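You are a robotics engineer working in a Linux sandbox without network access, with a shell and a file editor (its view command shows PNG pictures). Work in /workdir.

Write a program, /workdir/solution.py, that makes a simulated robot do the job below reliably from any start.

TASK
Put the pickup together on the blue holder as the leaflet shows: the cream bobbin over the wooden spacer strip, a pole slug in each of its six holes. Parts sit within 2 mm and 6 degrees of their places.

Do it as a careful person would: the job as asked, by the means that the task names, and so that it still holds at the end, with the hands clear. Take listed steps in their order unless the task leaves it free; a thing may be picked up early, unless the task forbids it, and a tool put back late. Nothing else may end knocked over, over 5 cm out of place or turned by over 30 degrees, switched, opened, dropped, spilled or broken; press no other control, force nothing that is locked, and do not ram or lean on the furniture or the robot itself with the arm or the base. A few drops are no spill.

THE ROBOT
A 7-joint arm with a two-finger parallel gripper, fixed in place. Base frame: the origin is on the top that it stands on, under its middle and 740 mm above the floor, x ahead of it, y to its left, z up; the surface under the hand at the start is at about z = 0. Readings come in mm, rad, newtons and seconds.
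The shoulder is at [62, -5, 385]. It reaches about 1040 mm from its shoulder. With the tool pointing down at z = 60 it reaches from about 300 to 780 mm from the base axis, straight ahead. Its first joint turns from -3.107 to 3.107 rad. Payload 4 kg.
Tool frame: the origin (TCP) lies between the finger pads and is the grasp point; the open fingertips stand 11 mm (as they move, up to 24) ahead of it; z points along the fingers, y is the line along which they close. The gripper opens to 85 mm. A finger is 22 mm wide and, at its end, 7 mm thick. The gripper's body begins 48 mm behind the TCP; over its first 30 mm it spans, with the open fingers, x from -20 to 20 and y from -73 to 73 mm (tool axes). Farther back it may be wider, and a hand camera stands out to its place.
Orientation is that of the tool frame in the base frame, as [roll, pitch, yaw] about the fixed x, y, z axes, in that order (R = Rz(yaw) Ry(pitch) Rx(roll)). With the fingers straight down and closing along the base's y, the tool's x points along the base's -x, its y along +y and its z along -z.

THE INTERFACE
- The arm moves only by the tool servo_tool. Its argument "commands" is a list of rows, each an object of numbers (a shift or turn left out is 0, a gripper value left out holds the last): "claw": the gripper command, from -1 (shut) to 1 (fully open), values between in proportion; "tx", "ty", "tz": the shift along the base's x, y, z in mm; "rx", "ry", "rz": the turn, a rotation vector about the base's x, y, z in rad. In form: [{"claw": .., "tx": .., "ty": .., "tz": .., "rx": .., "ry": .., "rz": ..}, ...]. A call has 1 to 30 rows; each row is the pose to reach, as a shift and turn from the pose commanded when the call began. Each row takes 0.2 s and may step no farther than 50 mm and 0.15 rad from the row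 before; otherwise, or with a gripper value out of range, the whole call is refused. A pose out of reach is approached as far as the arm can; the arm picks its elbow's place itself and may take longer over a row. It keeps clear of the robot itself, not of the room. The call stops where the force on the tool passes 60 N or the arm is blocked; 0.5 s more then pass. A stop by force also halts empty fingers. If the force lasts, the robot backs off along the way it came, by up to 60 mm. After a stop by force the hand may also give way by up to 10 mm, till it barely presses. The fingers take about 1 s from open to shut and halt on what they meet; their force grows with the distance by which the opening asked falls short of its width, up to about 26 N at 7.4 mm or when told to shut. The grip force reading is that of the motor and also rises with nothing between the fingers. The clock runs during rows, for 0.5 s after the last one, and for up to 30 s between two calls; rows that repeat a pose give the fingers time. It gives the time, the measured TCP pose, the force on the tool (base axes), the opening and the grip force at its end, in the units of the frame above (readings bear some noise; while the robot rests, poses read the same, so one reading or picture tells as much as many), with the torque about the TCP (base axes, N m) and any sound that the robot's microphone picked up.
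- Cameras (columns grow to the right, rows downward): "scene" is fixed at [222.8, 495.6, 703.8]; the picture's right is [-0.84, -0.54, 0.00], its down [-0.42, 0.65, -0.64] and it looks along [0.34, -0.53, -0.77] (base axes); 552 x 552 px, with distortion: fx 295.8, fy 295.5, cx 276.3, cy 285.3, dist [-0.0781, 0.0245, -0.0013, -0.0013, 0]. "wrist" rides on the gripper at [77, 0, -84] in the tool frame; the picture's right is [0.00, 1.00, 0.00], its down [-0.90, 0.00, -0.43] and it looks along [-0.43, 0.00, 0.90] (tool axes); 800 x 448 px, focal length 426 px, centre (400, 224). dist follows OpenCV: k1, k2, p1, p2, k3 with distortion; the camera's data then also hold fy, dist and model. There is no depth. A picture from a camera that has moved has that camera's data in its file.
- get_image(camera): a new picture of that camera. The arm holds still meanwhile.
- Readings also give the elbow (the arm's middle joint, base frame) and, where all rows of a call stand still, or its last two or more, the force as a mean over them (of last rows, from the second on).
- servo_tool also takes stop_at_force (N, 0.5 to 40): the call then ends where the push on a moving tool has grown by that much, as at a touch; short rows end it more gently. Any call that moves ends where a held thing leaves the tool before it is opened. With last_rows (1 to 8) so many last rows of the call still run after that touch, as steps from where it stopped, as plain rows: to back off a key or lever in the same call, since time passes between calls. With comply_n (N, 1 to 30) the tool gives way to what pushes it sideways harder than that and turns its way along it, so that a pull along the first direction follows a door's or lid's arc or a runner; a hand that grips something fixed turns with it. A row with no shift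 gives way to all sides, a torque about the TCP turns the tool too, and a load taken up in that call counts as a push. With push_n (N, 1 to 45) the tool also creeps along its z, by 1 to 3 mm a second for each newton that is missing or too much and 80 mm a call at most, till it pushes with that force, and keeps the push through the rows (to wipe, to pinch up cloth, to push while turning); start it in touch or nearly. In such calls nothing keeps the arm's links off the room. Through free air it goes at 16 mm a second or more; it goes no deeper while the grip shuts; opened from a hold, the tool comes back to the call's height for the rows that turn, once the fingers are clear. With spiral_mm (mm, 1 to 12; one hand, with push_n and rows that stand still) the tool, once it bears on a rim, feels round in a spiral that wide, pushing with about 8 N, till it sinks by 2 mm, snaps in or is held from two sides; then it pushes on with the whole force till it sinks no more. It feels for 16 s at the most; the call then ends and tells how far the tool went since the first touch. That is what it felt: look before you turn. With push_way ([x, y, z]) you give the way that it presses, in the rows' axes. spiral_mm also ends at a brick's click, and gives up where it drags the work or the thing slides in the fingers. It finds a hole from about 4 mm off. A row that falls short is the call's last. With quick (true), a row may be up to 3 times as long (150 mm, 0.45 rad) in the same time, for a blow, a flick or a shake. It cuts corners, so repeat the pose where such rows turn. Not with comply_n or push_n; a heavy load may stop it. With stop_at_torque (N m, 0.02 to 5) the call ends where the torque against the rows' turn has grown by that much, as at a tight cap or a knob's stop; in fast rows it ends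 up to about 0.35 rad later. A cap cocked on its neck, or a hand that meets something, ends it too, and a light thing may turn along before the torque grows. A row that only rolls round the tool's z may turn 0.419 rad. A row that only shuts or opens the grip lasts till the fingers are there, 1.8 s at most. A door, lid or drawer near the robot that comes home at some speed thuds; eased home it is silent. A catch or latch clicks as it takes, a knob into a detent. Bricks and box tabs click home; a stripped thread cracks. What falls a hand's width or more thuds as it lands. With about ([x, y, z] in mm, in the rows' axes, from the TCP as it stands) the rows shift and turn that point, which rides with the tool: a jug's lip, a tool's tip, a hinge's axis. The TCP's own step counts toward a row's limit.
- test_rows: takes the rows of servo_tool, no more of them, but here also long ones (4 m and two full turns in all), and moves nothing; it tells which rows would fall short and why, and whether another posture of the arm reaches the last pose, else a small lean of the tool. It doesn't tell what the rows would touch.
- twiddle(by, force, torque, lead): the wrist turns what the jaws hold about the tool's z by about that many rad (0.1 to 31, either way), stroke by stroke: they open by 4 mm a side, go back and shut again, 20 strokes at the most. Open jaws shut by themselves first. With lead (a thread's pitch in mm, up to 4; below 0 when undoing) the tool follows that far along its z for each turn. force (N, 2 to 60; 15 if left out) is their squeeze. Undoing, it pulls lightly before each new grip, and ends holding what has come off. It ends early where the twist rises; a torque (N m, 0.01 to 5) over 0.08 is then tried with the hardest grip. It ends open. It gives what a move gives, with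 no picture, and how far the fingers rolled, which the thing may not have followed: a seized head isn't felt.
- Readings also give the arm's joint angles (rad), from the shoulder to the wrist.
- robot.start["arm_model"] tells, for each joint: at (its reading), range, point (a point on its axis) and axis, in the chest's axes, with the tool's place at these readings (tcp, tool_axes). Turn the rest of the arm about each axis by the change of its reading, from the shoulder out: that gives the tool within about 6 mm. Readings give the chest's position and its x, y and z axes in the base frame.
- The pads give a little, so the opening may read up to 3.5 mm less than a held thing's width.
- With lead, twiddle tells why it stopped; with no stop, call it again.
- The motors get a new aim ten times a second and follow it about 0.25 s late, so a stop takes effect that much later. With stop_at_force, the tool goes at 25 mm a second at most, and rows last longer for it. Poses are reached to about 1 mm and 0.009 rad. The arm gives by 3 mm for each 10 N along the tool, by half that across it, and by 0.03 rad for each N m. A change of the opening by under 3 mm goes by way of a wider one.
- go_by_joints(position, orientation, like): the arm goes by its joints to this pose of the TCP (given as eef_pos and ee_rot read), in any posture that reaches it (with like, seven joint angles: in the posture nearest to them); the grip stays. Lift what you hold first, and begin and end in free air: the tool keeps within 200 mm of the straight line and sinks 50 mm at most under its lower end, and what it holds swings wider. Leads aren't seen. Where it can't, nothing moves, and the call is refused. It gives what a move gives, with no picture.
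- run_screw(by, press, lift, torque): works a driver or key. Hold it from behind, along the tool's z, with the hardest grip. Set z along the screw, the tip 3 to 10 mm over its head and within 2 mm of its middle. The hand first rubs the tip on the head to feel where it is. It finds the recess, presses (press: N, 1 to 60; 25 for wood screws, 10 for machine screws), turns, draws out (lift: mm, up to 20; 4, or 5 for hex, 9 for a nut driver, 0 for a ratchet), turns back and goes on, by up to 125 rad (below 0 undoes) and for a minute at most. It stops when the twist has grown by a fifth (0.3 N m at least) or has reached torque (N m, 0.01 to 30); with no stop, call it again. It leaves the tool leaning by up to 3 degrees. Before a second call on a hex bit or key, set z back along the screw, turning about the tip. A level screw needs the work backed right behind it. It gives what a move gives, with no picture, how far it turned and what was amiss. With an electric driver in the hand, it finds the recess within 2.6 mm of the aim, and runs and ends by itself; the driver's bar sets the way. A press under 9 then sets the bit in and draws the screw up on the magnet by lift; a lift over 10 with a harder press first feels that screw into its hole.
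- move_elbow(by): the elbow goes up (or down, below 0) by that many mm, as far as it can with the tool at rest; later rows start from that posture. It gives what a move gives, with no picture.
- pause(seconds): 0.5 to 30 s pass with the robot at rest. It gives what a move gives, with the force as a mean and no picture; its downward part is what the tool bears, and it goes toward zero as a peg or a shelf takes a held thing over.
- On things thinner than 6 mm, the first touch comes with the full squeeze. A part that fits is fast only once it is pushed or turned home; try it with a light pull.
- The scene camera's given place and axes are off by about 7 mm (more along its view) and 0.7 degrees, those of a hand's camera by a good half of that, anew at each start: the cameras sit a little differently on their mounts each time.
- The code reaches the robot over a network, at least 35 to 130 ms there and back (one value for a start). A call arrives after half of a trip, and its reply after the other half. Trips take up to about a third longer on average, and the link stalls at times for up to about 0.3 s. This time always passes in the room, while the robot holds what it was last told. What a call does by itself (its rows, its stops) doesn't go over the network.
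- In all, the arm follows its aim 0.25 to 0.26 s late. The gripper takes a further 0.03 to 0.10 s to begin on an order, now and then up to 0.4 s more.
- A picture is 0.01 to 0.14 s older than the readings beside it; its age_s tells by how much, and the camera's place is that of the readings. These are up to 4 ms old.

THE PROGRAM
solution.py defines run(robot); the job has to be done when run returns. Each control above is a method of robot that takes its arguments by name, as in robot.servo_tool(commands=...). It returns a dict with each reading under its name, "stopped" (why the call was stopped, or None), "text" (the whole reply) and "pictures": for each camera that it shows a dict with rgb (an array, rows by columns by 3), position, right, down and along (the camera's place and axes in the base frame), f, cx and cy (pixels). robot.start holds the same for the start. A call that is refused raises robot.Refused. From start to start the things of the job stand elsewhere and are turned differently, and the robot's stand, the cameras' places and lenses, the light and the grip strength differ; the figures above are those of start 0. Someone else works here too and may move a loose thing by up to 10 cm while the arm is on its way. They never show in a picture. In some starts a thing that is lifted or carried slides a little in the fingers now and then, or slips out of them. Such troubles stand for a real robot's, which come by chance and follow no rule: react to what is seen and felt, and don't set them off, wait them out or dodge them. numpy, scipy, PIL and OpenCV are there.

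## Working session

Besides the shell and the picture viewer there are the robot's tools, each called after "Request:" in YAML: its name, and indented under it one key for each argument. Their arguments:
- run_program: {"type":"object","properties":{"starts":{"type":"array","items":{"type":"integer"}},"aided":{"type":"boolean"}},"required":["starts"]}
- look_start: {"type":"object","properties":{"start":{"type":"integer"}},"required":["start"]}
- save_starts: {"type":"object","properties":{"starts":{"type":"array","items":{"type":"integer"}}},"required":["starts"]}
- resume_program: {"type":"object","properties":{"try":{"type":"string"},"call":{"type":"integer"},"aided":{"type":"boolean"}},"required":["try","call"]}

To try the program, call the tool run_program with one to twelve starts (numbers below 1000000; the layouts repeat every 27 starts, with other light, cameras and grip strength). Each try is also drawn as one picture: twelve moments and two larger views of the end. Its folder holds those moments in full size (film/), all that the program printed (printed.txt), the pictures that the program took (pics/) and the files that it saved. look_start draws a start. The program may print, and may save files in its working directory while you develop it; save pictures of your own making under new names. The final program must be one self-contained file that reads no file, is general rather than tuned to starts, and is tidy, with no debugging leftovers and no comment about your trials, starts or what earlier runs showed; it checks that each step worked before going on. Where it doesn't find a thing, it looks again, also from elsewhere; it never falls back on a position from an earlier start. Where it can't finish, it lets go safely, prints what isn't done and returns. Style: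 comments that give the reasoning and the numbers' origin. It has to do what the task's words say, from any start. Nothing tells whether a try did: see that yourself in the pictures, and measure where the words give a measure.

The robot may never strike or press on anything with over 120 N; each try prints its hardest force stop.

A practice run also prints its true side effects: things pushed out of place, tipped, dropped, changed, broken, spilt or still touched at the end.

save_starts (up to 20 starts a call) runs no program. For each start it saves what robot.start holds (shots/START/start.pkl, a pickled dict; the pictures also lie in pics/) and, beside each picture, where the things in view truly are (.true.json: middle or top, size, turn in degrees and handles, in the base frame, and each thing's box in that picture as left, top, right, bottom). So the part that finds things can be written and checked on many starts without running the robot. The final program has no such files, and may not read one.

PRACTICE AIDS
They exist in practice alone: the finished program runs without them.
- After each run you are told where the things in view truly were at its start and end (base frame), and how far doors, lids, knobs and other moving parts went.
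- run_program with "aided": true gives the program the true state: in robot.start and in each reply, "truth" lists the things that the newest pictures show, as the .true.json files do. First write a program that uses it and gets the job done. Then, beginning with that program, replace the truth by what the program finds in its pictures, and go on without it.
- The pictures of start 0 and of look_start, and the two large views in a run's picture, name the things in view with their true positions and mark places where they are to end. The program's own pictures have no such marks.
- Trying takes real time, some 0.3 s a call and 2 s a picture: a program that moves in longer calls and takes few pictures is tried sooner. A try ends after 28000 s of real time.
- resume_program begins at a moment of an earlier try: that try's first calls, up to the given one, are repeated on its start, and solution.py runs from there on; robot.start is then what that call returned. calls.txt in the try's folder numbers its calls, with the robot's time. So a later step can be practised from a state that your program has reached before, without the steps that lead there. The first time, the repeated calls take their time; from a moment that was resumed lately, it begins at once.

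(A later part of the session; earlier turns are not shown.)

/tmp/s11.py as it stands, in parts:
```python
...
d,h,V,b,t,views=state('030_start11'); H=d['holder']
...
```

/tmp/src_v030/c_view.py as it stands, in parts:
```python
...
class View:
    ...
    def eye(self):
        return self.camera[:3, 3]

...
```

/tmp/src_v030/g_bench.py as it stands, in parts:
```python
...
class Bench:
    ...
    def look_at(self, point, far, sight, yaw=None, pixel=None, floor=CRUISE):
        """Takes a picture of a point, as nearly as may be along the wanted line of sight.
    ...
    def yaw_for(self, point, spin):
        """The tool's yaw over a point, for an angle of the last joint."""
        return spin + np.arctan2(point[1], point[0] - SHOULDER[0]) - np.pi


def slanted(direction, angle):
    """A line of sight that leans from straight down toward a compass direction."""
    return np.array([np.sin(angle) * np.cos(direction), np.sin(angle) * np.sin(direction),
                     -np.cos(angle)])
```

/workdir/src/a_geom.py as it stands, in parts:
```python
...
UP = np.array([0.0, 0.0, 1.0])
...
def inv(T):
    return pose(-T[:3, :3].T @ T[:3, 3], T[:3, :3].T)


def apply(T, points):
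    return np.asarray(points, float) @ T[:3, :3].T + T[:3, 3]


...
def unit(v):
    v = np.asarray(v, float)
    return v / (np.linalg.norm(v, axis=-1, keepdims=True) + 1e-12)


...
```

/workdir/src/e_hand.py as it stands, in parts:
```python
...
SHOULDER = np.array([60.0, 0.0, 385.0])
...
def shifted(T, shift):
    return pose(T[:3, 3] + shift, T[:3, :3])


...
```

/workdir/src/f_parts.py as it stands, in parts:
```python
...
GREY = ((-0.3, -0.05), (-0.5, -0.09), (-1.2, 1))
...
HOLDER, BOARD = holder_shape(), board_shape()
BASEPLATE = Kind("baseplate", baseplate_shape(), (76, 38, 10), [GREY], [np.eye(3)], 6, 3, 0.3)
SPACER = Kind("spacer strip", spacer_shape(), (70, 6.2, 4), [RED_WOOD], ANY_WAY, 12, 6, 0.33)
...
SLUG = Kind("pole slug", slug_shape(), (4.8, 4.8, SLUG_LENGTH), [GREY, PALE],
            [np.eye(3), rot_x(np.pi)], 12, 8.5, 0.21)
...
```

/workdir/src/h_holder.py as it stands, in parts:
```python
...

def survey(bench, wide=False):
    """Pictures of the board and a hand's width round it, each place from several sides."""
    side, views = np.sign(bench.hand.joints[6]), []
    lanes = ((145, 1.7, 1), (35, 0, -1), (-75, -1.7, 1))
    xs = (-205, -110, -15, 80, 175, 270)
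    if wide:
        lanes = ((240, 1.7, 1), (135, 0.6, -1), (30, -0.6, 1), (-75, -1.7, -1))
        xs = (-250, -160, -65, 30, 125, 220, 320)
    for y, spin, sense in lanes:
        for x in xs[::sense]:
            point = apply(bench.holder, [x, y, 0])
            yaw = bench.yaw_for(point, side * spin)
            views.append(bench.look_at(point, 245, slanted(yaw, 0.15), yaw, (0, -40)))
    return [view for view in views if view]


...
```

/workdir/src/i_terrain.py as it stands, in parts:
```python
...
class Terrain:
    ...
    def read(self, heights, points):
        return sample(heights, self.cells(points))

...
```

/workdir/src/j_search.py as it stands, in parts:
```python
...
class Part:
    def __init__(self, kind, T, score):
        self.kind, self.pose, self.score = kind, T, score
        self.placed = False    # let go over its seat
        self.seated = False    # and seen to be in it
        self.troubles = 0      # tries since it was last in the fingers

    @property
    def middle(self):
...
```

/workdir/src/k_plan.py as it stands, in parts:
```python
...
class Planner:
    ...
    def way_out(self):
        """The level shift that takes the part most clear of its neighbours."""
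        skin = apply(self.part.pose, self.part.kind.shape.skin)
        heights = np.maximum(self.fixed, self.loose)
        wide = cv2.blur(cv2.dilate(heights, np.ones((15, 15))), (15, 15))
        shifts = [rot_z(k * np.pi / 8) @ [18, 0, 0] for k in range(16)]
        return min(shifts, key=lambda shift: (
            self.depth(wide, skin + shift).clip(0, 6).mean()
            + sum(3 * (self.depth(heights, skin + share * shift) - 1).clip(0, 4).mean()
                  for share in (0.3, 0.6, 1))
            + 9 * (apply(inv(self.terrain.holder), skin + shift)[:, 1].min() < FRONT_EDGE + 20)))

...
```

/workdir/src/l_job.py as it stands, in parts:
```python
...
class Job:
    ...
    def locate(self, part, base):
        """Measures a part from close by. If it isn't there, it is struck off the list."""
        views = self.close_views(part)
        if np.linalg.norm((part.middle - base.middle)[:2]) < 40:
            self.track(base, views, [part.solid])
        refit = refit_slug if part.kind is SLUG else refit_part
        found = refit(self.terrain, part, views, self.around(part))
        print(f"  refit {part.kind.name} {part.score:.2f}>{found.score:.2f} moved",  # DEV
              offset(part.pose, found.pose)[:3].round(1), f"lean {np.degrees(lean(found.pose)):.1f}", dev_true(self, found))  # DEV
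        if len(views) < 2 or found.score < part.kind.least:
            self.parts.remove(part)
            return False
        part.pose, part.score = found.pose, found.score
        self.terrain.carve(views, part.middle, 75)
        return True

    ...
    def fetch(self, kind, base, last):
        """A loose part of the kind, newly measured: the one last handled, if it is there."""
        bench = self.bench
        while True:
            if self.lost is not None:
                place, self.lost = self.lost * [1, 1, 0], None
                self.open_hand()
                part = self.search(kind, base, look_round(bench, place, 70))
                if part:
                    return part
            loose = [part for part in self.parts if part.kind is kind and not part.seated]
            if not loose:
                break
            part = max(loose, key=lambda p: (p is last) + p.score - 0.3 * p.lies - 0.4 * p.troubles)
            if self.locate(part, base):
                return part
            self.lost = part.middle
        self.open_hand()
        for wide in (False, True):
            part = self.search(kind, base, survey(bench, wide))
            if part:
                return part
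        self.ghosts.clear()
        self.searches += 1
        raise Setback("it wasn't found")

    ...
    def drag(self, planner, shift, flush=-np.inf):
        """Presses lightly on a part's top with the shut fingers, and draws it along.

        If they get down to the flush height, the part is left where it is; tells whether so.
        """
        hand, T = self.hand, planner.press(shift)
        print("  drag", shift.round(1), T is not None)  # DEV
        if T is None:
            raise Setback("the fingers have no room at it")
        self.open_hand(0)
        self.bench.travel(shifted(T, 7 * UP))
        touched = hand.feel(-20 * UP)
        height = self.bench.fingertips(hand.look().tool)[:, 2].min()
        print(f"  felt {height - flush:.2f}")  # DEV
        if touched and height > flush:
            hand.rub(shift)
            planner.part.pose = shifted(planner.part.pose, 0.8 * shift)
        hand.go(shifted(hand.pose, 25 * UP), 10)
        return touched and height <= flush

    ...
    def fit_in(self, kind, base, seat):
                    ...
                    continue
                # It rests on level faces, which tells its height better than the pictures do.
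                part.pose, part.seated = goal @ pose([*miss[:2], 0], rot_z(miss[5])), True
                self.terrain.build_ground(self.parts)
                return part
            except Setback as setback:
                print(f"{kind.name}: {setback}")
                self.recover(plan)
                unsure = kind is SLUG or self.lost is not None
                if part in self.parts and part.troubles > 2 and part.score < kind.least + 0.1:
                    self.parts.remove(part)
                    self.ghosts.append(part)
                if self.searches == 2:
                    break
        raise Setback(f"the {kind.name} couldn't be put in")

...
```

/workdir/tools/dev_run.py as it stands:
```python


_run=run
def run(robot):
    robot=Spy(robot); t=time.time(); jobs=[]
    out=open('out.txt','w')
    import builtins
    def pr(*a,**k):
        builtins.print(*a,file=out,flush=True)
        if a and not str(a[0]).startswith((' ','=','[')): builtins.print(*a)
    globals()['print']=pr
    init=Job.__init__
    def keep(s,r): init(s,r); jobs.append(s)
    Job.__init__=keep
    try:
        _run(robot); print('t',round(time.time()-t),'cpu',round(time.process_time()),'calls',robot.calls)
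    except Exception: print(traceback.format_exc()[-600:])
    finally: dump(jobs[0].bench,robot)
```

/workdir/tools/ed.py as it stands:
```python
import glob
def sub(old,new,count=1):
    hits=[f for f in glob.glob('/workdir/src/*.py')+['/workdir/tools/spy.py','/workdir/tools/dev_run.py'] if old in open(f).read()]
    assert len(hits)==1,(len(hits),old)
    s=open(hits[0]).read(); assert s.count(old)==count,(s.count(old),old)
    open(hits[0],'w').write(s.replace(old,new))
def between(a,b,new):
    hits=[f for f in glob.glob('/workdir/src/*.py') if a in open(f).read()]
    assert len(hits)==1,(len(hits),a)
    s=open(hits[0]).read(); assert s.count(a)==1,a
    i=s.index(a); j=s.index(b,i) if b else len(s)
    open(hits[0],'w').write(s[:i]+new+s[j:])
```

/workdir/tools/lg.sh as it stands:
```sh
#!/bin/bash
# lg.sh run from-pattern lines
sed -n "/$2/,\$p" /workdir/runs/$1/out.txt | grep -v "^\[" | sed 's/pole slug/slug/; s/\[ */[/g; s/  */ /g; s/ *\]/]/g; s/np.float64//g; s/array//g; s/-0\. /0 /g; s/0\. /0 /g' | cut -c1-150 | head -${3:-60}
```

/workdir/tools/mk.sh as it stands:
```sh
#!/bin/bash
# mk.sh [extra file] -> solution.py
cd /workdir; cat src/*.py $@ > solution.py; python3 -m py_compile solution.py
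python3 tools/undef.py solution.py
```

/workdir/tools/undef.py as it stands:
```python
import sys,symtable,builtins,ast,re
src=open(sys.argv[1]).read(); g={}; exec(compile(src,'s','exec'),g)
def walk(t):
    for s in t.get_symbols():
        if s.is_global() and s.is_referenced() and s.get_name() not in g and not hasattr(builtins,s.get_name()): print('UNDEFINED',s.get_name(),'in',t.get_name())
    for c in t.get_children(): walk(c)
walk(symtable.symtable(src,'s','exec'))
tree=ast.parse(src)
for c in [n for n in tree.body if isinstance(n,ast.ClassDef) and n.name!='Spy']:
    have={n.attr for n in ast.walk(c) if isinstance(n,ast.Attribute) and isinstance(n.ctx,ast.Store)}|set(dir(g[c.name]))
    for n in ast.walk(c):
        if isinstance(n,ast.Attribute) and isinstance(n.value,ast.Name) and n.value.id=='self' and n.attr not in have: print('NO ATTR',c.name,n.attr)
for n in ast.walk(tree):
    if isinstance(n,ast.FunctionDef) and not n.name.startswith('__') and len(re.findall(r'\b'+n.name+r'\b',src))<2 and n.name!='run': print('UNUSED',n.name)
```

```bash
cd /workdir; python3 - <<'EOF'
exec(open('tools/ed.py').read())
sub('[GREY], [np.eye(3)], 6, 3, 0.3)','[GREY], [np.eye(3)], 6, 3, 0.26)')
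sub('found.score < part.kind.least:','found.score < part.kind.least * (1 - 0.1 * self.searches):')
sub('if self.searches == 2:','if self.searches == 3:')
sub('unsure = kind is SLUG or self.lost is not None','unsure = kind is SLUG or part not in self.parts')
sub('''def survey(bench, wide=False):
    """Pictures of the board and a hand's width round it, each place from several sides."""''',
'''def survey(bench, wide=False, aside=0):
    """Pictures of the board and a hand's width round it, each place from several sides.

    aside (0, 1 or 2) gives other standpoints, and with them other glare and other shadows.
    """''')
sub('''            point = apply(bench.holder, [x, y, 0])
            yaw = bench.yaw_for(point, side * spin)
            views.append(bench.look_at(point, 245, slanted(yaw, 0.15), yaw, (0, -40)))''',
'''            point = apply(bench.holder, [x + 30 * aside, y, 0])
            yaw = bench.yaw_for(point, side * (spin + (0, 0.6, -0.6)[aside]))
            views.append(bench.look_at(point, 245 - 20 * aside, slanted(yaw, 0.15), yaw, (0, -40)))''')
sub('survey(bench, wide))','survey(bench, wide, self.searches))')
sub('''        """The level shift that takes the part most clear of its neighbours."""
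''','''        """The level shift that takes the part clear of its neighbours, or into easier reach.

        It doesn't go back where the last one came from, nor near the bench's edge.
        """
''')
sub('''            + 9 * (apply(inv(self.terrain.holder), skin + shift)''','''            + 0.05 * max(np.hypot(*(self.part.middle + shift - SHOULDER)[:2]) - 680, 0)
            + max(-unit(shift) @ self.part.drawn / 18, 0)
            + 9 * (apply(inv(self.terrain.holder), skin + shift)''')
sub('''        self.troubles = 0      # tries since it was last in the fingers
''','''        self.troubles = 0      # tries since it was last in the fingers
        self.drawn = 0 * UP    # the shift by which it was last drawn along
''')
sub('''            planner.part.pose = shifted(planner.part.pose, 0.8 * shift)
''','''            planner.part.pose, planner.part.drawn = shifted(planner.part.pose, 0.8 * shift), shift
''')
EOF
tools/mk.sh tools/spy.py tools/dev_run.py >/dev/null; for s in 4 11 21; do grep -A9 "lean 90.0" runs/030_start$s/out.txt | grep "refit\|plan\|put\|slug:" | cut -c1-130 | head -12; echo; done
```

```text
  refit pole slug 0.33>0.31 moved [1.9 0.4 3.8] lean 90.0 T:[-1.5 -2.1  0.5] tilt 90
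  refit pole slug 0.31>0.00 moved [-0.9 -0.1  1.3] lean 90.0 T:[ 5.9 -4.9 -0.4] tilt 90
  refit pole slug 0.33>0.17 moved [ 1.3 -0.3  0.8] lean 90.0 T:none
  refit pole slug 0.29>0.26 moved [-0.2 -0.1 -0.1] lean 90.0 T:[ 0.5  0.2 -0.4] tilt 90
  plan cost 10.38 goal 8 w 4.8 open 13.8 tip [1.5 0.  4. ] lift 0.0 lean 0
  put (0, 0) [-0.06 -0.57  0.05] True lift 0.0 [0.4, 0.1, -0.1]
  refit pole slug 0.26>0.51 moved [-0.  -0.  -0.1] lean 90.0 T:[-0.1 -0.1 -0.1] tilt 90
  plan cost 9.26 goal 8 w 13.3 open 22.3 tip [ 1.1 -0.   6.9] lift 0.0 lean 0
  put (0, 0) [ 0.38 -0.34  0.04] True lift 0.0 [-1.1, -0.1, 1.0]
  refit pole slug 0.51>0.66 moved [-0.   0.3 -0.1] lean 90.0 T:[ 0.3 -0.4 -0.1] tilt 90
  plan cost 7.32 goal 3 w 4.8 open 13.8 tip [-7.4 -0.   3.7] lift 0.0 lean 58

  refit pole slug 0.45>0.44 moved [-1.1 -0.  -0.3] lean 90.0 T:[-0.3 -0.5 -0.4] tilt 90
  plan cost 7.27 goal 3 w 4.8 open 13.8 tip [-7.4  0.  10.2] lift 0.0 lean 58
  put (0, 0) [ 0.03 -0.33  0.83] True lift 0.0 [0.2, 0.3, 1.6]

  refit black bobbin 0.62>0.01 moved [-0.7 -6.1  9.2] lean 90.0 T:[-38.7  44.7  -2.9] tilt 0
  refit black bobbin 0.77>0.74 moved [-0.2  0.2 -0.2] lean 0.0 T:[-0.2 -0.5 -0.1] tilt 0
  plan cost 0.63 goal 0.0 w 18.5 open 27.5 tip [4. 0. 2.] lift 0.0 lean 0
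  refit pole slug 0.56>0.42 moved [0.4 0.1 0.1] lean 90.0 T:[-0.  -0.2  0. ] tilt 90
  plan cost 9.23 goal 3 w 4.8 open 13.8 tip [-7.8  0.   2.5] lift 0.0 lean 58
```

Request:
run_program:
  starts: [17,18,20,23,24,25,26,38]
  aided: true

```text
start 17: the program ran to its end; ended at 751 s after 632 calls; force stops 0; side effects: none; picture: runs/031_start17/film.png
truly, at the start (base frame, mm): pickup baseplate middle [618.0, -202.0, 11.0], turned 132.0 degrees; bar magnet middle [745.0, -52.0, 10.0], turned -171.0 degrees; spacer strip middle [665.0, -197.0, 19.0], turned 135.0 degrees; black bobbin middle [530.0, -85.0, 15.0], turned 142.0 degrees; cream bobbin middle [395.0, 38.0, 11.0], turned 48.0 degrees; pole slug middle [672.0, 34.0, 7.0], turned 33.0 degrees; pole slug middle [480.0, -181.0, 7.0], turned -112.0 degrees; pole slug middle [543.0, -161.0, 7.0], turned 104.0 degrees; pole slug middle [590.0, 115.0, 7.0], turned -72.0 degrees; pole slug middle [560.0, 143.0, 7.0], turned 102.0 degrees; pickup holder middle [612.0, -53.0, 20.0], turned 135.0 degrees; pickup parts board middle [612.0, -53.0, 9.0], turned 135.0 degrees; green mailer left front ear middle [334.0, 27.0, 2.0], turned to -0.0 degrees (shut 90.0, open 0.0); knob box middle [463.0, -109.0, 11.0], turned 131.0 degrees; green mailer front wall middle [252.0, 111.0, 2.0], turned to 0.0 degrees (shut 90.0, open 0.0); green mailer left inner wall middle [333.0, -85.0, 2.0], turned to -0.0 degrees (shut 90.0, open 0.0)
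truly, at the end (base frame, mm): pickup baseplate middle [613.0, -53.0, 36.0], turned 135.0 degrees; black bobbin middle [620.0, -46.0, 45.0], turned 134.0 degrees; cream bobbin middle [606.0, -60.0, 44.0], turned -45.0 degrees; pole slug middle [624.0, -77.0, 45.0], turned 127.0 degrees; pole slug middle [617.0, -70.0, 45.0], turned 1.0 degrees; pole slug middle [603.0, -56.0, 45.0], turned -116.0 degrees; pole slug middle [588.0, -42.0, 45.0], turned 154.0 degrees; pole slug middle [596.0, -49.0, 45.0], turned -2.0 degrees; pole slug middle [610.0, -64.0, 45.0], turned -175.0 degrees; knob box middle [463.0, -109.0, 11.0], turned 131.0 degrees; pickup holder middle [612.0, -53.0, 20.0], turned 135.0 degrees; pickup parts board middle [612.0, -53.0, 9.0], turned 135.0 degrees; string box middle [408.0, -165.0, 9.0], turned 138.0 degrees; tailpiece middle [502.0, -233.0, 7.0], turned 132.0 degrees; green mailer left inner wall middle [333.0, -85.0, 2.0], turned to -0.0 degrees (shut 90.0, open 0.0); saddle bridge middle [547.0, -278.0, 7.0], turned 138.0 degrees
truly, parts that move: green mailer left front ear turns from 90 (shut) to 0 (open) degrees: -0 at the start, -0 to -0 on the way, -0 at the end; green mailer front wall turns from 90 (shut) to 0 (open) degrees: 0 at the start, 0 to 0 on the way, 0 at the end; green mailer left inner wall turns from 90 (shut) to 0 (open) degrees: -0 at the start, -0 to -0 on the way, -0 at the end; green mailer left wall top turns from 90 (shut) to 0 (open) degrees: -0 at the start, -0 to -0 on the way, -0 at the end; green mailer left outer wall turns from 90 (shut) to 0 (open) degrees: -0 at the start, -0 to -0 on the way, -0 at the end; green mailer left back ear turns from 90 (shut) to 0 (open) degrees: 0 at the start, 0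 to 0 on the way, 0 at the end; green mailer back wall turns from 90 (shut) to 0 (open) degrees: -0 at the start, -0 to -0 on the way, -0 at the end; green mailer right front ear turns from 90 (shut) to 0 (open) degrees: -0 at the start, -0 to -0 on the way, -0 at the end
pole slug: stopped in row 7: the held thing left the tool; the commanded pose is now the measured one
The pickup is put together.
t 1080 cpu 131 calls 632

start 18: the program ran to its end; ended at 656 s after 561 calls; force stops 0; side effects: none; picture: runs/031_start18/film.png
truly, at the start (base frame, mm): pickup baseplate middle [706.0, -32.0, 20.0], turned -32.0 degrees; bar magnet middle [627.0, 53.0, 11.0], turned 49.0 degrees; spacer strip middle [665.0, -197.0, 19.0], turned 135.0 degrees; black bobbin middle [407.0, 158.0, 6.0], turned 175.0 degrees; cream bobbin middle [581.0, -162.0, 13.0], turned -98.0 degrees; pole slug middle [515.0, -17.0, 16.0], turned 104.0 degrees; pole slug middle [423.0, -55.0, 7.0], turned 49.0 degrees; pole slug middle [521.0, 7.0, 16.0], turned -73.0 degrees; thumbwheel middle [403.0, -318.0, 25.0], turned 135.0 degrees; thumbwheel middle [375.0, -346.0, 25.0], turned 135.0 degrees; switch tip middle [347.0, -375.0, 23.0], turned 135.0 degrees; dome knob middle [476.0, -348.0, 9.0], turned 135.0 degrees; thumbwheel block middle [375.0, -346.0, 15.0], turned 135.0 degrees; dome knob middle [435.0, -389.0, 9.0], turned 135.0 degrees; dome knob middle [394.0, -430.0, 9.0], turned 135.0 degrees; pick tin middle [354.0, -218.0, 9.0], turned 133.0 degrees
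truly, at the end (base frame, mm): pickup baseplate middle [612.0, -53.0, 36.0], turned 135.0 degrees; black bobbin middle [619.0, -46.0, 45.0], turned 135.0 degrees; cream bobbin middle [606.0, -60.0, 45.0], turned -45.0 degrees; pole slug middle [609.0, -63.0, 45.0], turned 59.0 degrees; pole slug middle [616.0, -70.0, 45.0], turned 31.0 degrees; pole slug middle [602.0, -57.0, 45.0], turned -113.0 degrees; pole slug middle [589.0, -42.0, 45.0], turned -94.0 degrees; pole slug middle [595.0, -49.0, 45.0], turned -4.0 degrees; pole slug middle [623.0, -77.0, 45.0], turned -92.0 degrees; pickup holder middle [612.0, -53.0, 20.0], turned 135.0 degrees; pickup parts board middle [612.0, -53.0, 9.0], turned 135.0 degrees; knob box middle [463.0, -109.0, 11.0], turned 131.0 degrees; string box middle [408.0, -165.0, 9.0], turned 138.0 degrees; tailpiece middle [502.0, -233.0, 7.0], turned 132.0 degrees; saddle bridge middle [547.0, -278.0, 7.0], turned 138.0 degrees; green mailer left inner wall middle [333.0, -85.0, 2.0], turned to -0.0 degrees (shut 90.0, open 0.0)
truly, parts that move: green mailer left front ear turns from 90 (shut) to 0 (open) degrees: -0 at the start, -0 to -0 on the way, -0 at the end; green mailer left inner wall turns from 90 (shut) to 0 (open) degrees: -0 at the start, -0 to -0 on the way, -0 at the end; green mailer left wall top turns from 90 (shut) to 0 (open) degrees: -0 at the start, -0 to -0 on the way, -0 at the end; green mailer left outer wall turns from 90 (shut) to 0 (open) degrees: -0 at the start, -0 to -0 on the way, -0 at the end; green mailer left back ear turns from 90 (shut) to 0 (open) degrees: 0 at the start, 0 to 0 on the way, 0 at the end; green mailer front wall turns from 90 (shut) to 0 (open) degrees: 0 at the start, 0 to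 0 on the way, 0 at the end; green mailer back wall turns from 90 (shut) to 0 (open) degrees: -0 at the start, -0 to -0 on the way, -0 at the end; green mailer right front ear turns from 90 (shut) to 0 (open) degrees: -0 at the start, -0 to -0 on the way, -0 at the end
The pickup is put together.
t 916 cpu 79 calls 561

start 20: the program ran to its end; ended at 662 s after 590 calls; force stops 0; side effects: none; picture: runs/031_start20/film.png
truly, at the start (base frame, mm): pickup baseplate middle [649.0, 482.0, 16.0], turned -42.0 degrees; bar magnet middle [648.0, 287.0, 2.0], turned 17.0 degrees; spacer strip middle [610.0, 331.0, 19.0], turned 180.0 degrees; black bobbin middle [184.0, 447.0, 6.0], turned 59.0 degrees; cream bobbin middle [518.0, 269.0, 6.0], turned 42.0 degrees; pole slug middle [231.0, 483.0, 7.0], turned 68.0 degrees; pole slug middle [428.0, 470.0, 16.0], turned 42.0 degrees; pole slug middle [379.0, 316.0, 16.0], turned 112.0 degrees; pole slug middle [341.0, 249.0, 7.0], turned 34.0 degrees; green mailer front wall middle [100.0, 257.0, 2.0], turned to 0.0 degrees (shut 90.0, open 0.0); green mailer right front ear middle [-17.0, 256.0, 2.0], turned to -0.0 degrees (shut 90.0, open 0.0); green mailer left front ear middle [217.0, 256.0, 2.0], turned to -0.0 degrees (shut 90.0, open 0.0); green mailer middle [100.0, 175.0, 2.0], turned 180.0 degrees; green mailer right outer wall middle [-29.0, 175.0, 2.0], turned to -0.0 degrees (shut 90.0, open 0.0)
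truly, at the end (base frame, mm): pickup baseplate middle [471.0, 395.0, 36.0], turned 180.0 degrees; black bobbin middle [471.0, 405.0, 45.0], turned 0.0 degrees; cream bobbin middle [471.0, 385.0, 44.0], turned -1.0 degrees; pole slug middle [456.0, 385.0, 45.0], turned -166.0 degrees; pole slug middle [466.0, 385.0, 45.0], turned -32.0 degrees; pole slug middle [476.0, 385.0, 45.0], turned -17.0 degrees; pole slug middle [486.0, 385.0, 45.0], turned -24.0 degrees; pole slug middle [496.0, 385.0, 45.0], turned 77.0 degrees; pole slug middle [446.0, 385.0, 45.0], turned 61.0 degrees; knob box middle [405.0, 250.0, 11.0], turned 176.0 degrees; pickup holder middle [470.0, 395.0, 20.0], turned 180.0 degrees; pickup parts board middle [470.0, 395.0, 9.0], turned -180.0 degrees; string box middle [405.0, 172.0, 9.0], turned -177.0 degrees; tailpiece middle [508.0, 177.0, 7.0], turned 160.0 degrees; green mailer left inner wall middle [296.0, 175.0, 2.0], turned to -0.0 degrees (shut 90.0, open 0.0); green mailer left wall top middle [263.0, 175.0, 2.0], turned to -0.0 degrees (shut 90.0, open 0.0)
truly, parts that move: green mailer front wall turns from 90 (shut) to 0 (open) degrees: 0 at the start, 0 to 0 on the way, 0 at the end; green mailer right front ear turns from 90 (shut) to 0 (open) degrees: -0 at the start, -0 to -0 on the way, -0 at the end; green mailer left front ear turns from 90 (shut) to 0 (open) degrees: -0 at the start, -0 to -0 on the way, -0 at the end; green mailer right outer wall turns from 90 (shut) to 0 (open) degrees: -0 at the start, -0 to -0 on the way, -0 at the end; green mailer left inner wall turns from 90 (shut) to 0 (open) degrees: -0 at the start, -0 to -0 on the way, -0 at the end; green mailer left wall top turns from 90 (shut) to 0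 (open) degrees: -0 at the start, -0 to -0 on the way, -0 at the end; green mailer left outer wall turns from 90 (shut) to 0 (open) degrees: -0 at the start, -0 to -0 on the way, -0 at the end; green mailer left back ear turns from 90 (shut) to 0 (open) degrees: 0 at the start, 0 to 0 on the way, 0 at the end
pole slug: the fingers didn't get it
The pickup is put together.
t 972 cpu 80 calls 590

start 23: the program ran to its end; ended at 640 s after 544 calls; force stops 0; side effects: none; picture: runs/031_start23/film.png
truly, at the start (base frame, mm): pickup baseplate middle [765.0, -87.0, 16.0], turned -175.0 degrees; bar magnet middle [590.0, -209.0, 2.0], turned -33.0 degrees; spacer strip middle [665.0, -197.0, 19.0], turned 135.0 degrees; black bobbin middle [446.0, 21.0, 15.0], turned 78.0 degrees; cream bobbin middle [382.0, 138.0, 6.0], turned -84.0 degrees; pole slug middle [702.0, 35.0, 7.0], turned -155.0 degrees; pole slug middle [681.0, 23.0, 7.0], turned -22.0 degrees; pole slug middle [632.0, 74.0, 2.0], turned -77.0 degrees; pole slug middle [702.0, -278.0, 7.0], turned 19.0 degrees; pole slug middle [654.0, 43.0, 7.0], turned -14.0 degrees; pole slug middle [704.0, -35.0, 16.0], turned 130.0 degrees; thumbwheel middle [403.0, -318.0, 25.0], turned 135.0 degrees; thumbwheel middle [375.0, -346.0, 25.0], turned 135.0 degrees; dome knob middle [476.0, -349.0, 9.0], turned 135.0 degrees; switch tip middle [346.0, -375.0, 23.0], turned 135.0 degrees; thumbwheel block middle [375.0, -346.0, 15.0], turned 135.0 degrees
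truly, at the end (base frame, mm): pickup baseplate middle [613.0, -53.0, 36.0], turned 135.0 degrees; black bobbin middle [620.0, -46.0, 45.0], turned -45.0 degrees; cream bobbin middle [607.0, -60.0, 45.0], turned -45.0 degrees; pole slug middle [596.0, -49.0, 45.0], turned 129.0 degrees; pole slug middle [625.0, -77.0, 45.0], turned 94.0 degrees; pole slug middle [589.0, -42.0, 45.0], turned 56.0 degrees; pole slug middle [610.0, -64.0, 45.0], turned -90.0 degrees; pole slug middle [603.0, -56.0, 45.0], turned 84.0 degrees; pole slug middle [618.0, -70.0, 45.0], turned 101.0 degrees; knob box middle [463.0, -110.0, 11.0], turned 131.0 degrees; pickup holder middle [612.0, -53.0, 20.0], turned 135.0 degrees; pickup parts board middle [612.0, -53.0, 9.0], turned 135.0 degrees; string box middle [408.0, -165.0, 9.0], turned 138.0 degrees; tailpiece middle [502.0, -233.0, 7.0], turned 132.0 degrees; green mailer left inner wall middle [333.0, -85.0, 2.0], turned to -0.0 degrees (shut 90.0, open 0.0); saddle bridge middle [547.0, -278.0, 7.0], turned 138.0 degrees
truly, parts that move: green mailer left front ear turns from 90 (shut) to 0 (open) degrees: -0 at the start, -0 to -0 on the way, -0 at the end; green mailer left inner wall turns from 90 (shut) to 0 (open) degrees: -0 at the start, -0 to -0 on the way, -0 at the end; green mailer left wall top turns from 90 (shut) to 0 (open) degrees: -0 at the start, -0 to -0 on the way, -0 at the end; green mailer left outer wall turns from 90 (shut) to 0 (open) degrees: -0 at the start, -0 to -0 on the way, -0 at the end; green mailer left back ear turns from 90 (shut) to 0 (open) degrees: 0 at the start, 0 to 0 on the way, 0 at the end; green mailer front wall turns from 90 (shut) to 0 (open) degrees: 0 at the start, 0 to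 0 on the way, 0 at the end; green mailer back wall turns from 90 (shut) to 0 (open) degrees: -0 at the start, -0 to -0 on the way, -0 at the end; green mailer right front ear turns from 90 (shut) to 0 (open) degrees: -0 at the start, -0 to -0 on the way, -0 at the end
The pickup is put together.
t 937 cpu 101 calls 544

start 24: the program ran to its end; ended at 617 s after 524 calls; force stops 0; side effects: none; picture: runs/031_start24/film.png
truly, at the start (base frame, mm): pickup baseplate middle [570.0, 235.0, 16.0], turned 140.0 degrees; bar magnet middle [621.0, 398.0, 11.0], turned -84.0 degrees; spacer strip middle [660.0, 331.0, 19.0], turned -180.0 degrees; black bobbin middle [546.0, 472.0, 15.0], turned 156.0 degrees; cream bobbin middle [350.0, 267.0, 6.0], turned 31.0 degrees; pole slug middle [413.0, 510.0, 7.0], turned 101.0 degrees; pole slug middle [251.0, 440.0, 7.0], turned 83.0 degrees; pole slug middle [405.0, 353.0, 16.0], turned -148.0 degrees; green mailer right front ear middle [33.0, 256.0, 2.0], turned to -0.0 degrees (shut 90.0, open 0.0); green mailer front wall middle [150.0, 257.0, 2.0], turned to 0.0 degrees (shut 90.0, open 0.0); green mailer right outer wall middle [21.0, 175.0, 2.0], turned to -0.0 degrees (shut 90.0, open 0.0); green mailer left front ear middle [267.0, 256.0, 2.0], turned to -0.0 degrees (shut 90.0, open 0.0); green mailer right wall top middle [-13.0, 175.0, 2.0], turned to -0.0 degrees (shut 90.0, open 0.0); green mailer middle [150.0, 175.0, 2.0], turned 180.0 degrees; green mailer right inner wall middle [-46.0, 175.0, 2.0], turned to -0.0 degrees (shut 90.0, open 0.0); green mailer left outer wall middle [279.0, 175.0, 2.0], turned to -0.0 degrees (shut 90.0, open 0.0)
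truly, at the end (base frame, mm): pickup baseplate middle [520.0, 396.0, 36.0], turned 180.0 degrees; black bobbin middle [520.0, 406.0, 45.0], turned 180.0 degrees; cream bobbin middle [520.0, 386.0, 44.0], turned 0.0 degrees; pole slug middle [505.0, 386.0, 45.0], turned 0.0 degrees; pole slug middle [535.0, 386.0, 45.0], turned 11.0 degrees; pole slug middle [515.0, 385.0, 45.0], turned 135.0 degrees; pole slug middle [545.0, 386.0, 45.0], turned 72.0 degrees; pole slug middle [525.0, 386.0, 45.0], turned 164.0 degrees; pole slug middle [495.0, 385.0, 45.0], turned 164.0 degrees; knob box middle [455.0, 250.0, 11.0], turned 176.0 degrees; pickup holder middle [520.0, 395.0, 20.0], turned 180.0 degrees; pickup parts board middle [520.0, 395.0, 9.0], turned 180.0 degrees; string box middle [455.0, 172.0, 9.0], turned -177.0 degrees; tailpiece middle [570.0, 190.0, 7.0], turned 177.0 degrees; green mailer left inner wall middle [346.0, 175.0, 2.0], turned to -0.0 degrees (shut 90.0, open 0.0); pick tin middle [455.0, 96.0, 9.0], turned 178.0 degrees
truly, parts that move: green mailer right front ear turns from 90 (shut) to 0 (open) degrees: -0 at the start, -0 to -0 on the way, -0 at the end; green mailer front wall turns from 90 (shut) to 0 (open) degrees: 0 at the start, 0 to 0 on the way, 0 at the end; green mailer right outer wall turns from 90 (shut) to 0 (open) degrees: -0 at the start, -0 to -0 on the way, -0 at the end; green mailer left front ear turns from 90 (shut) to 0 (open) degrees: -0 at the start, -0 to -0 on the way, -0 at the end; green mailer right wall top turns from 90 (shut) to 0 (open) degrees: -0 at the start, -0 to -0 on the way, -0 at the end; green mailer right inner wall turns from 90 (shut) to 0 (open) degrees: -0 at the start, -0 to -0 on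 the way, -0 at the end; green mailer left outer wall turns from 90 (shut) to 0 (open) degrees: -0 at the start, -0 to -0 on the way, -0 at the end; green mailer left inner wall turns from 90 (shut) to 0 (open) degrees: -0 at the start, -0 to -0 on the way, -0 at the end
The pickup is put together.
t 874 cpu 79 calls 524

start 25: the program ran to its end; ended at 579 s after 504 calls; force stops 0; side effects: none; picture: runs/031_start25/film.png
truly, at the start (base frame, mm): pickup baseplate middle [628.0, 459.0, 20.0], turned -29.0 degrees; bar magnet middle [491.0, 469.0, 11.0], turned 82.0 degrees; spacer strip middle [610.0, 331.0, 19.0], turned -180.0 degrees; black bobbin middle [490.0, 316.0, 15.0], turned -93.0 degrees; cream bobbin middle [589.0, 256.0, 12.0], turned -118.0 degrees; pole slug middle [265.0, 309.0, 16.0], turned -100.0 degrees; pole slug middle [589.0, 394.0, 16.0], turned 118.0 degrees; pole slug middle [387.0, 499.0, 7.0], turned 173.0 degrees; pole slug middle [547.0, 267.0, 7.0], turned 84.0 degrees; pole slug middle [454.0, 462.0, 16.0], turned -110.0 degrees; pole slug middle [370.0, 350.0, 16.0], turned -2.0 degrees; green mailer left front ear middle [217.0, 256.0, 2.0], turned to -0.0 degrees (shut 90.0, open 0.0); knob box middle [405.0, 250.0, 11.0], turned 176.0 degrees; green mailer left wall top middle [263.0, 175.0, 2.0], turned to -0.0 degrees (shut 90.0, open 0.0); green mailer left inner wall middle [296.0, 175.0, 2.0], turned to -0.0 degrees (shut 90.0, open 0.0); green mailer left outer wall middle [229.0, 175.0, 2.0], turned to -0.0 degrees (shut 90.0, open 0.0)
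truly, at the end (base frame, mm): pickup baseplate middle [469.0, 395.0, 36.0], turned 180.0 degrees; black bobbin middle [469.0, 405.0, 45.0], turned -180.0 degrees; cream bobbin middle [470.0, 386.0, 44.0], turned 180.0 degrees; pole slug middle [455.0, 385.0, 45.0], turned -135.0 degrees; pole slug middle [494.0, 385.0, 45.0], turned -165.0 degrees; pole slug middle [464.0, 385.0, 45.0], turned -78.0 degrees; pole slug middle [484.0, 385.0, 45.0], turned 44.0 degrees; pole slug middle [445.0, 386.0, 45.0], turned -168.0 degrees; pole slug middle [475.0, 385.0, 45.0], turned -46.0 degrees; pickup holder middle [470.0, 395.0, 20.0], turned 180.0 degrees; pickup parts board middle [470.0, 395.0, 9.0], turned -180.0 degrees; knob box middle [405.0, 250.0, 11.0], turned 176.0 degrees; string box middle [405.0, 172.0, 9.0], turned -177.0 degrees; tailpiece middle [520.0, 190.0, 7.0], turned 177.0 degrees; saddle bridge middle [583.0, 190.0, 7.0], turned -177.0 degrees; green mailer left inner wall middle [296.0, 175.0, 2.0], turned to -0.0 degrees (shut 90.0, open 0.0)
truly, parts that move: green mailer left front ear turns from 90 (shut) to 0 (open) degrees: -0 at the start, -0 to -0 on the way, -0 at the end; green mailer left wall top turns from 90 (shut) to 0 (open) degrees: -0 at the start, -0 to -0 on the way, -0 at the end; green mailer left inner wall turns from 90 (shut) to 0 (open) degrees: -0 at the start, -0 to -0 on the way, -0 at the end; green mailer left outer wall turns from 90 (shut) to 0 (open) degrees: -0 at the start, -0 to -0 on the way, -0 at the end; green mailer left back ear turns from 90 (shut) to 0 (open) degrees: 0 at the start, 0 to 0 on the way, 0 at the end; green mailer front wall turns from 90 (shut) to 0 (open) degrees: 0 at the start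, 0 to 0 on the way, 0 at the end; green mailer back wall turns from 90 (shut) to 0 (open) degrees: -0 at the start, -0 to -0 on the way, -0 at the end; green mailer right front ear turns from 90 (shut) to 0 (open) degrees: -0 at the start, -0 to -0 on the way, -0 at the end
pole slug: the fingers didn't get it
The pickup is put together.
t 838 cpu 81 calls 504

start 26: the program ran to its end; ended at 789 s after 630 calls; force stops 0; side effects: none; picture: runs/031_start26/film.png
truly, at the start (base frame, mm): pickup baseplate middle [742.0, -120.0, 20.0], turned 135.0 degrees; bar magnet middle [589.0, 94.0, 11.0], turned -62.0 degrees; spacer strip middle [665.0, -197.0, 19.0], turned 135.0 degrees; black bobbin middle [576.0, -224.0, 6.0], turned -151.0 degrees; cream bobbin middle [465.0, 153.0, 6.0], turned 65.0 degrees; pole slug middle [552.0, 168.0, 7.0], turned -49.0 degrees; pole slug middle [603.0, -162.0, 16.0], turned -31.0 degrees; pole slug middle [813.0, -90.0, 7.0], turned 136.0 degrees; pole slug middle [770.0, -73.0, 2.0], turned -45.0 degrees; pickup holder middle [612.0, -53.0, 20.0], turned 135.0 degrees; knob box middle [463.0, -110.0, 11.0], turned 131.0 degrees; pickup parts board middle [612.0, -53.0, 9.0], turned 135.0 degrees; string box middle [408.0, -165.0, 9.0], turned 138.0 degrees; tailpiece middle [502.0, -233.0, 7.0], turned 132.0 degrees; saddle bridge middle [547.0, -278.0, 7.0], turned 138.0 degrees; green mailer left inner wall middle [333.0, -85.0, 2.0], turned to -0.0 degrees (shut 90.0, open 0.0)
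truly, at the end (base frame, mm): pickup baseplate middle [612.0, -54.0, 36.0], turned 135.0 degrees; black bobbin middle [620.0, -47.0, 45.0], turned 135.0 degrees; cream bobbin middle [605.0, -61.0, 44.0], turned 135.0 degrees; pole slug middle [623.0, -78.0, 45.0], turned 102.0 degrees; pole slug middle [602.0, -57.0, 45.0], turned -112.0 degrees; pole slug middle [609.0, -64.0, 45.0], turned -60.0 degrees; pole slug middle [616.0, -71.0, 45.0], turned -160.0 degrees; pole slug middle [588.0, -43.0, 45.0], turned 26.0 degrees; pole slug middle [595.0, -50.0, 45.0], turned -179.0 degrees; knob box middle [463.0, -110.0, 11.0], turned 131.0 degrees; pickup holder middle [612.0, -53.0, 20.0], turned 135.0 degrees; pickup parts board middle [612.0, -53.0, 9.0], turned 135.0 degrees; string box middle [408.0, -165.0, 9.0], turned 138.0 degrees; tailpiece middle [502.0, -233.0, 7.0], turned 132.0 degrees; green mailer left inner wall middle [333.0, -85.0, 2.0], turned to -0.0 degrees (shut 90.0, open 0.0); saddle bridge middle [547.0, -278.0, 7.0], turned 138.0 degrees
truly, parts that move: green mailer left inner wall turns from 90 (shut) to 0 (open) degrees: -0 at the start, -0 to -0 on the way, -0 at the end; green mailer left front ear turns from 90 (shut) to 0 (open) degrees: -0 at the start, -0 to -0 on the way, -0 at the end; green mailer left wall top turns from 90 (shut) to 0 (open) degrees: -0 at the start, -0 to -0 on the way, -0 at the end; green mailer left outer wall turns from 90 (shut) to 0 (open) degrees: -0 at the start, -0 to -0 on the way, -0 at the end; green mailer left back ear turns from 90 (shut) to 0 (open) degrees: 0 at the start, 0 to 0 on the way, 0 at the end; green mailer front wall turns from 90 (shut) to 0 (open) degrees: 0 at the start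, 0 to 0 on the way, 0 at the end; green mailer back wall turns from 90 (shut) to 0 (open) degrees: -0 at the start, -0 to -0 on the way, -0 at the end; green mailer right front ear turns from 90 (shut) to 0 (open) degrees: -0 at the start, -0 to -0 on the way, -0 at the end
pole slug: the fingers didn't get it
The pickup is put together.
t 1170 cpu 179 calls 630

start 38: the program ran to its end; ended at 731 s after 601 calls; force stops 0; side effects: none; picture: runs/031_start38/film.png
truly, at the start (base frame, mm): pickup baseplate middle [617.0, 403.0, 20.0], turned -89.0 degrees; bar magnet middle [306.0, 267.0, 2.0], turned 96.0 degrees; spacer strip middle [610.0, 331.0, 19.0], turned 180.0 degrees; black bobbin middle [188.0, 456.0, 6.0], turned -140.0 degrees; cream bobbin middle [477.0, 467.0, 15.0], turned 36.0 degrees; pole slug middle [252.0, 452.0, 2.0], turned 90.0 degrees; pole slug middle [302.0, 498.0, 7.0], turned -62.0 degrees; pole slug middle [192.0, 516.0, 7.0], turned 118.0 degrees; green mailer left front ear middle [217.0, 256.0, 2.0], turned to -0.0 degrees (shut 90.0, open 0.0); green mailer front wall middle [100.0, 257.0, 2.0], turned to 0.0 degrees (shut 90.0, open 0.0); pickup holder middle [470.0, 395.0, 20.0], turned 180.0 degrees; pickup parts board middle [470.0, 395.0, 9.0], turned 180.0 degrees; green mailer right front ear middle [-17.0, 256.0, 2.0], turned to -0.0 degrees (shut 90.0, open 0.0); green mailer left outer wall middle [229.0, 175.0, 2.0], turned to -0.0 degrees (shut 90.0, open 0.0); knob box middle [405.0, 250.0, 11.0], turned 176.0 degrees; green mailer middle [100.0, 175.0, 2.0], turned 180.0 degrees
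truly, at the end (base frame, mm): pickup baseplate middle [471.0, 395.0, 36.0], turned -180.0 degrees; black bobbin middle [471.0, 405.0, 45.0], turned -180.0 degrees; cream bobbin middle [471.0, 386.0, 44.0], turned 0.0 degrees; pole slug middle [456.0, 386.0, 45.0], turned 108.0 degrees; pole slug middle [486.0, 385.0, 45.0], turned 42.0 degrees; pole slug middle [447.0, 386.0, 45.0], turned -106.0 degrees; pole slug middle [476.0, 386.0, 45.0], turned 33.0 degrees; pole slug middle [497.0, 386.0, 45.0], turned 14.0 degrees; pole slug middle [467.0, 386.0, 45.0], turned 50.0 degrees; pickup holder middle [470.0, 395.0, 20.0], turned -180.0 degrees; pickup parts board middle [470.0, 395.0, 9.0], turned 180.0 degrees; knob box middle [406.0, 250.0, 11.0], turned 176.0 degrees; string box middle [405.0, 172.0, 9.0], turned -177.0 degrees; tailpiece middle [520.0, 190.0, 7.0], turned 177.0 degrees; saddle bridge middle [583.0, 190.0, 7.0], turned -177.0 degrees; green mailer left inner wall middle [296.0, 175.0, 2.0], turned to -0.0 degrees (shut 90.0, open 0.0)
truly, parts that move: green mailer left front ear turns from 90 (shut) to 0 (open) degrees: -0 at the start, -0 to -0 on the way, -0 at the end; green mailer front wall turns from 90 (shut) to 0 (open) degrees: 0 at the start, 0 to 0 on the way, 0 at the end; green mailer right front ear turns from 90 (shut) to 0 (open) degrees: -0 at the start, -0 to -0 on the way, -0 at the end; green mailer left outer wall turns from 90 (shut) to 0 (open) degrees: -0 at the start, -0 to -0 on the way, -0 at the end; green mailer left inner wall turns from 90 (shut) to 0 (open) degrees: -0 at the start, -0 to -0 on the way, -0 at the end; green mailer left wall top turns from 90 (shut) to 0 (open) degrees: -0 at the start, -0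 to -0 on the way, -0 at the end; green mailer left back ear turns from 90 (shut) to 0 (open) degrees: 0 at the start, 0 to 0 on the way, 0 at the end; green mailer back wall turns from 90 (shut) to 0 (open) degrees: -0 at the start, -0 to -0 on the way, -0 at the end
magnet: the fingers have no room at it
magnet: the fingers have no room at it
The pickup is put together.
t 998 cpu 82 calls 601
```

```bash
cd /workdir; cp -r src /tmp/src_v031; for s in 20 25 26; do echo "## $s"; grep -B8 -A7 "didn't get it" runs/031_start$s/out.txt | sed 's/pole slug/slug/; s/\[ */[/g; s/  */ /g; s/np.float64//g; s/array//g' | cut -c1-140; done; echo "## 38"; tools/lg.sh 031_start38 "== magnet" 42
```

```text
## 20
 miss [0.45 0.22 0.01] [0. -0. -0.]
== slug call 521 t 594
 refit slug 0.48>0.46 moved [-0. -0.1 -0.5] lean 0.0 T:[-0.1 0.6 0.3] tilt 0
 plan cost 1.28 goal 0.0 w 4.8 open 13.8 tip [-6. 0. 4.6] lift 8.1 lean 0
 sighted 0.40 [-0.22 -0.39 0. ] tool off [0.28 -0.18 -16.62]
 sighted 0.72 [-0.08 0.18 0. ] tool off [0.62 -0.3 -0.24]
 shut 4.8 [0.0, -0.5, -0.2]
 grip 0.0 for 4.8
slug: the fingers didn't get it
 STOP 539 servo_tool stopped in row 2: the held thing left the tool; the commanded pose is now the measured one [336. 245. 58.]
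== slug call 540 t 615
 base 0.73 [0.19 -0.29 -0. ] [-0. -0. 0.1]
 stuck? 0.38 [-0.1 0.1 3. ] False
 refit slug 0.00>0.00 moved [0. 0. 0.] lean 0.0 T:[10. 0.1 -0.8] tilt 0
 refit slug 0.46>0.50 moved [-0.3 -0.8 0. ] lean 0.0 T:[0.6 0.3 0.3] tilt 0
 plan cost 1.32 goal 0.0 w 4.8 open 13.8 tip [6. -0. 4.6] lift 8.1 lean 0
## 25
 miss [0.09 -0.19 -0.02] [0. -0. -0.]
== slug call 398 t 472
 refit slug 0.53>0.57 moved [0.1 -0. -0.9] lean 0.0 T:[-0.3 -0.2 0.5] tilt 0
 plan cost 1.28 goal 0.0 w 4.8 open 13.8 tip [-6. 0. 4.6] lift 8.1 lean 0
 sighted 0.69 [-0.57 -0.09 0. ] tool off [1.4 0.9 -14.98]
 sighted 0.65 [-0.04 -0.01 0. ] tool off [0.29 0.11 0.2 ]
 shut 4.5 [-0.6, 0.3, 0.6]
 grip 0.0 for 4.8
slug: the fingers didn't get it
 STOP 415 servo_tool stopped in row 1: the held thing left the tool; the commanded pose is now the measured one [261. 304. 59.]
== slug call 416 t 492
 base 0.71 [-0.04 -0.19 0.01] [-0. -0. 0.1]
 stuck? 0.38 [-0. 0.2 3. ] False
 refit slug 0.00>0.00 moved [0. 0. 0.] lean 0.0 T:[9.3 -0.2 -1. ] tilt 0
 refit slug 0.57>0.58 moved [0.6 0.8 0. ] lean 0.0 T:[-0.5 -0.6 0.5] tilt 0
 plan cost 1.30 goal 0.0 w 4.8 open 13.8 tip [-6. -0. 4.6] lift 8.1 lean 0
## 26
== slug call 514 t 650
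 refit slug 0.28>0.51 moved [-0. 0.3 0.7] lean 90.0 T:[-0.4 0.4 -0.1] tilt 90
 plan cost 7.31 goal 3 w 4.8 open 13.8 tip [-7.4 -0. 8.4] lift 0.0 lean 58
 elbow 127 of 266 [1.3 1.6 0.9 2.2 -0.2 -0.2 -1.7]
 sighted 0.60 [0.31 -0.25 0.49] tool off [10.45 -0.2 -6.17]
 sighted 0.60 [0.03 0.09 0.05] tool off [0.11 -0.35 -0.45]
 shut 0.1 [0.3, 0.9, -0.1]
 grip 0.1 for 4.8
slug: the fingers didn't get it
== slug call 535 t 675
 base 0.60 [0.34 -0.44 0.01] [-0. 0. -0.4]
 stuck? 0.48 [-0. 0.2 -0.2] False
 refit slug 0.00>0.00 moved [0. 0. 0.] lean 0.0 T:[6.5 -6.9 -0.7] tilt 180
 refit slug 0.51>0.00 moved [0. -3.3 -0.3] lean 90.0 T:[-0.9 35.8 -0.1] tilt 90
 search 6 [(([517., 8., 11.]), (0.63))]
 refit slug 0.63>0.50 moved [0.2 0.1 -0.2] lean 90.0 T:[-0.7 -0.6 -0.1] tilt 90
## 38
== magnet call 160 t 217
 elbow 148 of 304 [1.5 1.2 1.2 2.2 1.7 -1.1 -1.7]
 refit magnet 0.68>0.00 moved [-1.7 -0.4 3.5] lean 0.0 T:[42. -10 -4.3] tilt 0
 search 6 [(([347., 258., 3.]), (0.86))]
 refit magnet 0.86>0.72 moved [0.3 -0.3 -0.7] lean 0.0 T:[0.2 0.4 -0.] tilt 0
 plan cost 3.49 goal 0.0 w 12.0 open 18.0 tip [-16. 0 0.9] lift 3.7 lean 0
 sighted 0.76 [0.11 -0.46 0.] tool off [1.01 3.65 -9.09]
 sighted 0.72 [-0.64 -0.18 0.] tool off [0.16 0.09 -0.19]
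 shut 11.9 [-0.7, -0.5, 0.6]
 grip 11.9 for 12.0
 elbow -12 of 221 [1.3 1.6 1.6 1.4 1.6 -1.6 -1.1]
 in hand 0.70 [-0.24 0.01 -0.07] [0 0.2 0.] | 0.71 [-0.11 0.01 -0.25] [-0.1 0.3 0.] T:[0.5 0.2 0.1] tilt 0
 base 0.57 [-0.69 0.47 0.] [0 0 0.]
 in hand 0.63 [0.06 0.03 -0.01] [0 0 -0.1] | 0.65 [0.55 0.07 -1.02] [0.1 -1.3 -0.1] T:[0.1 0.1 0.2] tilt 1
 base 0.63 [-0.38 0.39 0.] [0 0 -0.1]
 put (0, 0) [0.27 -0.11 2.55] False lift 3.7 [-0.2, 0.5, 0.7]
== magnet call 214 t 289
 base 0.57 [0.03 -0.05 -0.02] [0 0 -0.1]
 refit magnet 0.72>0.73 moved [-0.6 0.2 -1.2] lean 3.3 T:[-0.5 0 1.4] tilt 0
 miss [-0.64 0.29 -1.16] [-3.3 -0.2 -0.3]
 drag [-1.5 0.3 -0.] False
magnet: the fingers have no room at it
== magnet call 221 t 295
 base 0.54 [-0.12 0.07 -0.02] [0 0 0.1]
 refit magnet 0.73>0.57 moved [0.3 0.5 -0.1] lean 0.0 T:[-0.2 0.3 1.6] tilt 0
 miss [-0.24 0.71 -1.28] [0 0 -0.4]
 drag [-0.6 1.7 -0.] False
magnet: the fingers have no room at it
== magnet call 227 t 302
 base 0.58 [-0.07 -0.41 -0.] [0 0 0.]
 refit magnet 0.57>0.66 moved [-0.5 -0.1 1.4] lean 4.8 T:[-0.8 0.1 0.2] tilt 0
 miss [-0.7 1.03 0.13] [4.8 -0.4 -0.3]
 drag [-1. 2.2 -0.] True
 felt -1.39
== black bobbin call 239 t 321
 refit black bobbin 0.71>0.74 moved [0.3 0.5 0.9] lean 0.0 T:[0.2 0.1 -0.5] tilt 0
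 plan cost 0.59 goal 0.0 w 18.5 open 27.5 tip [0 0 2.] lift 0.0 lean 0
 elbow 137 of 269 [2. 1.2 1.2 1.7 1.9 -1.2 -1.7]
 sighted 0.77 [0.3 -0.2 0.] tool off [-0.9 2.76 -18.26]
 sighted 0.76 [-0.05 0.19 0.] tool off [0.16 -0.32 -0.35]
 shut 18.2 [-0.7, 0.7, -0.5]
 grip 18.2 for 18.5
```

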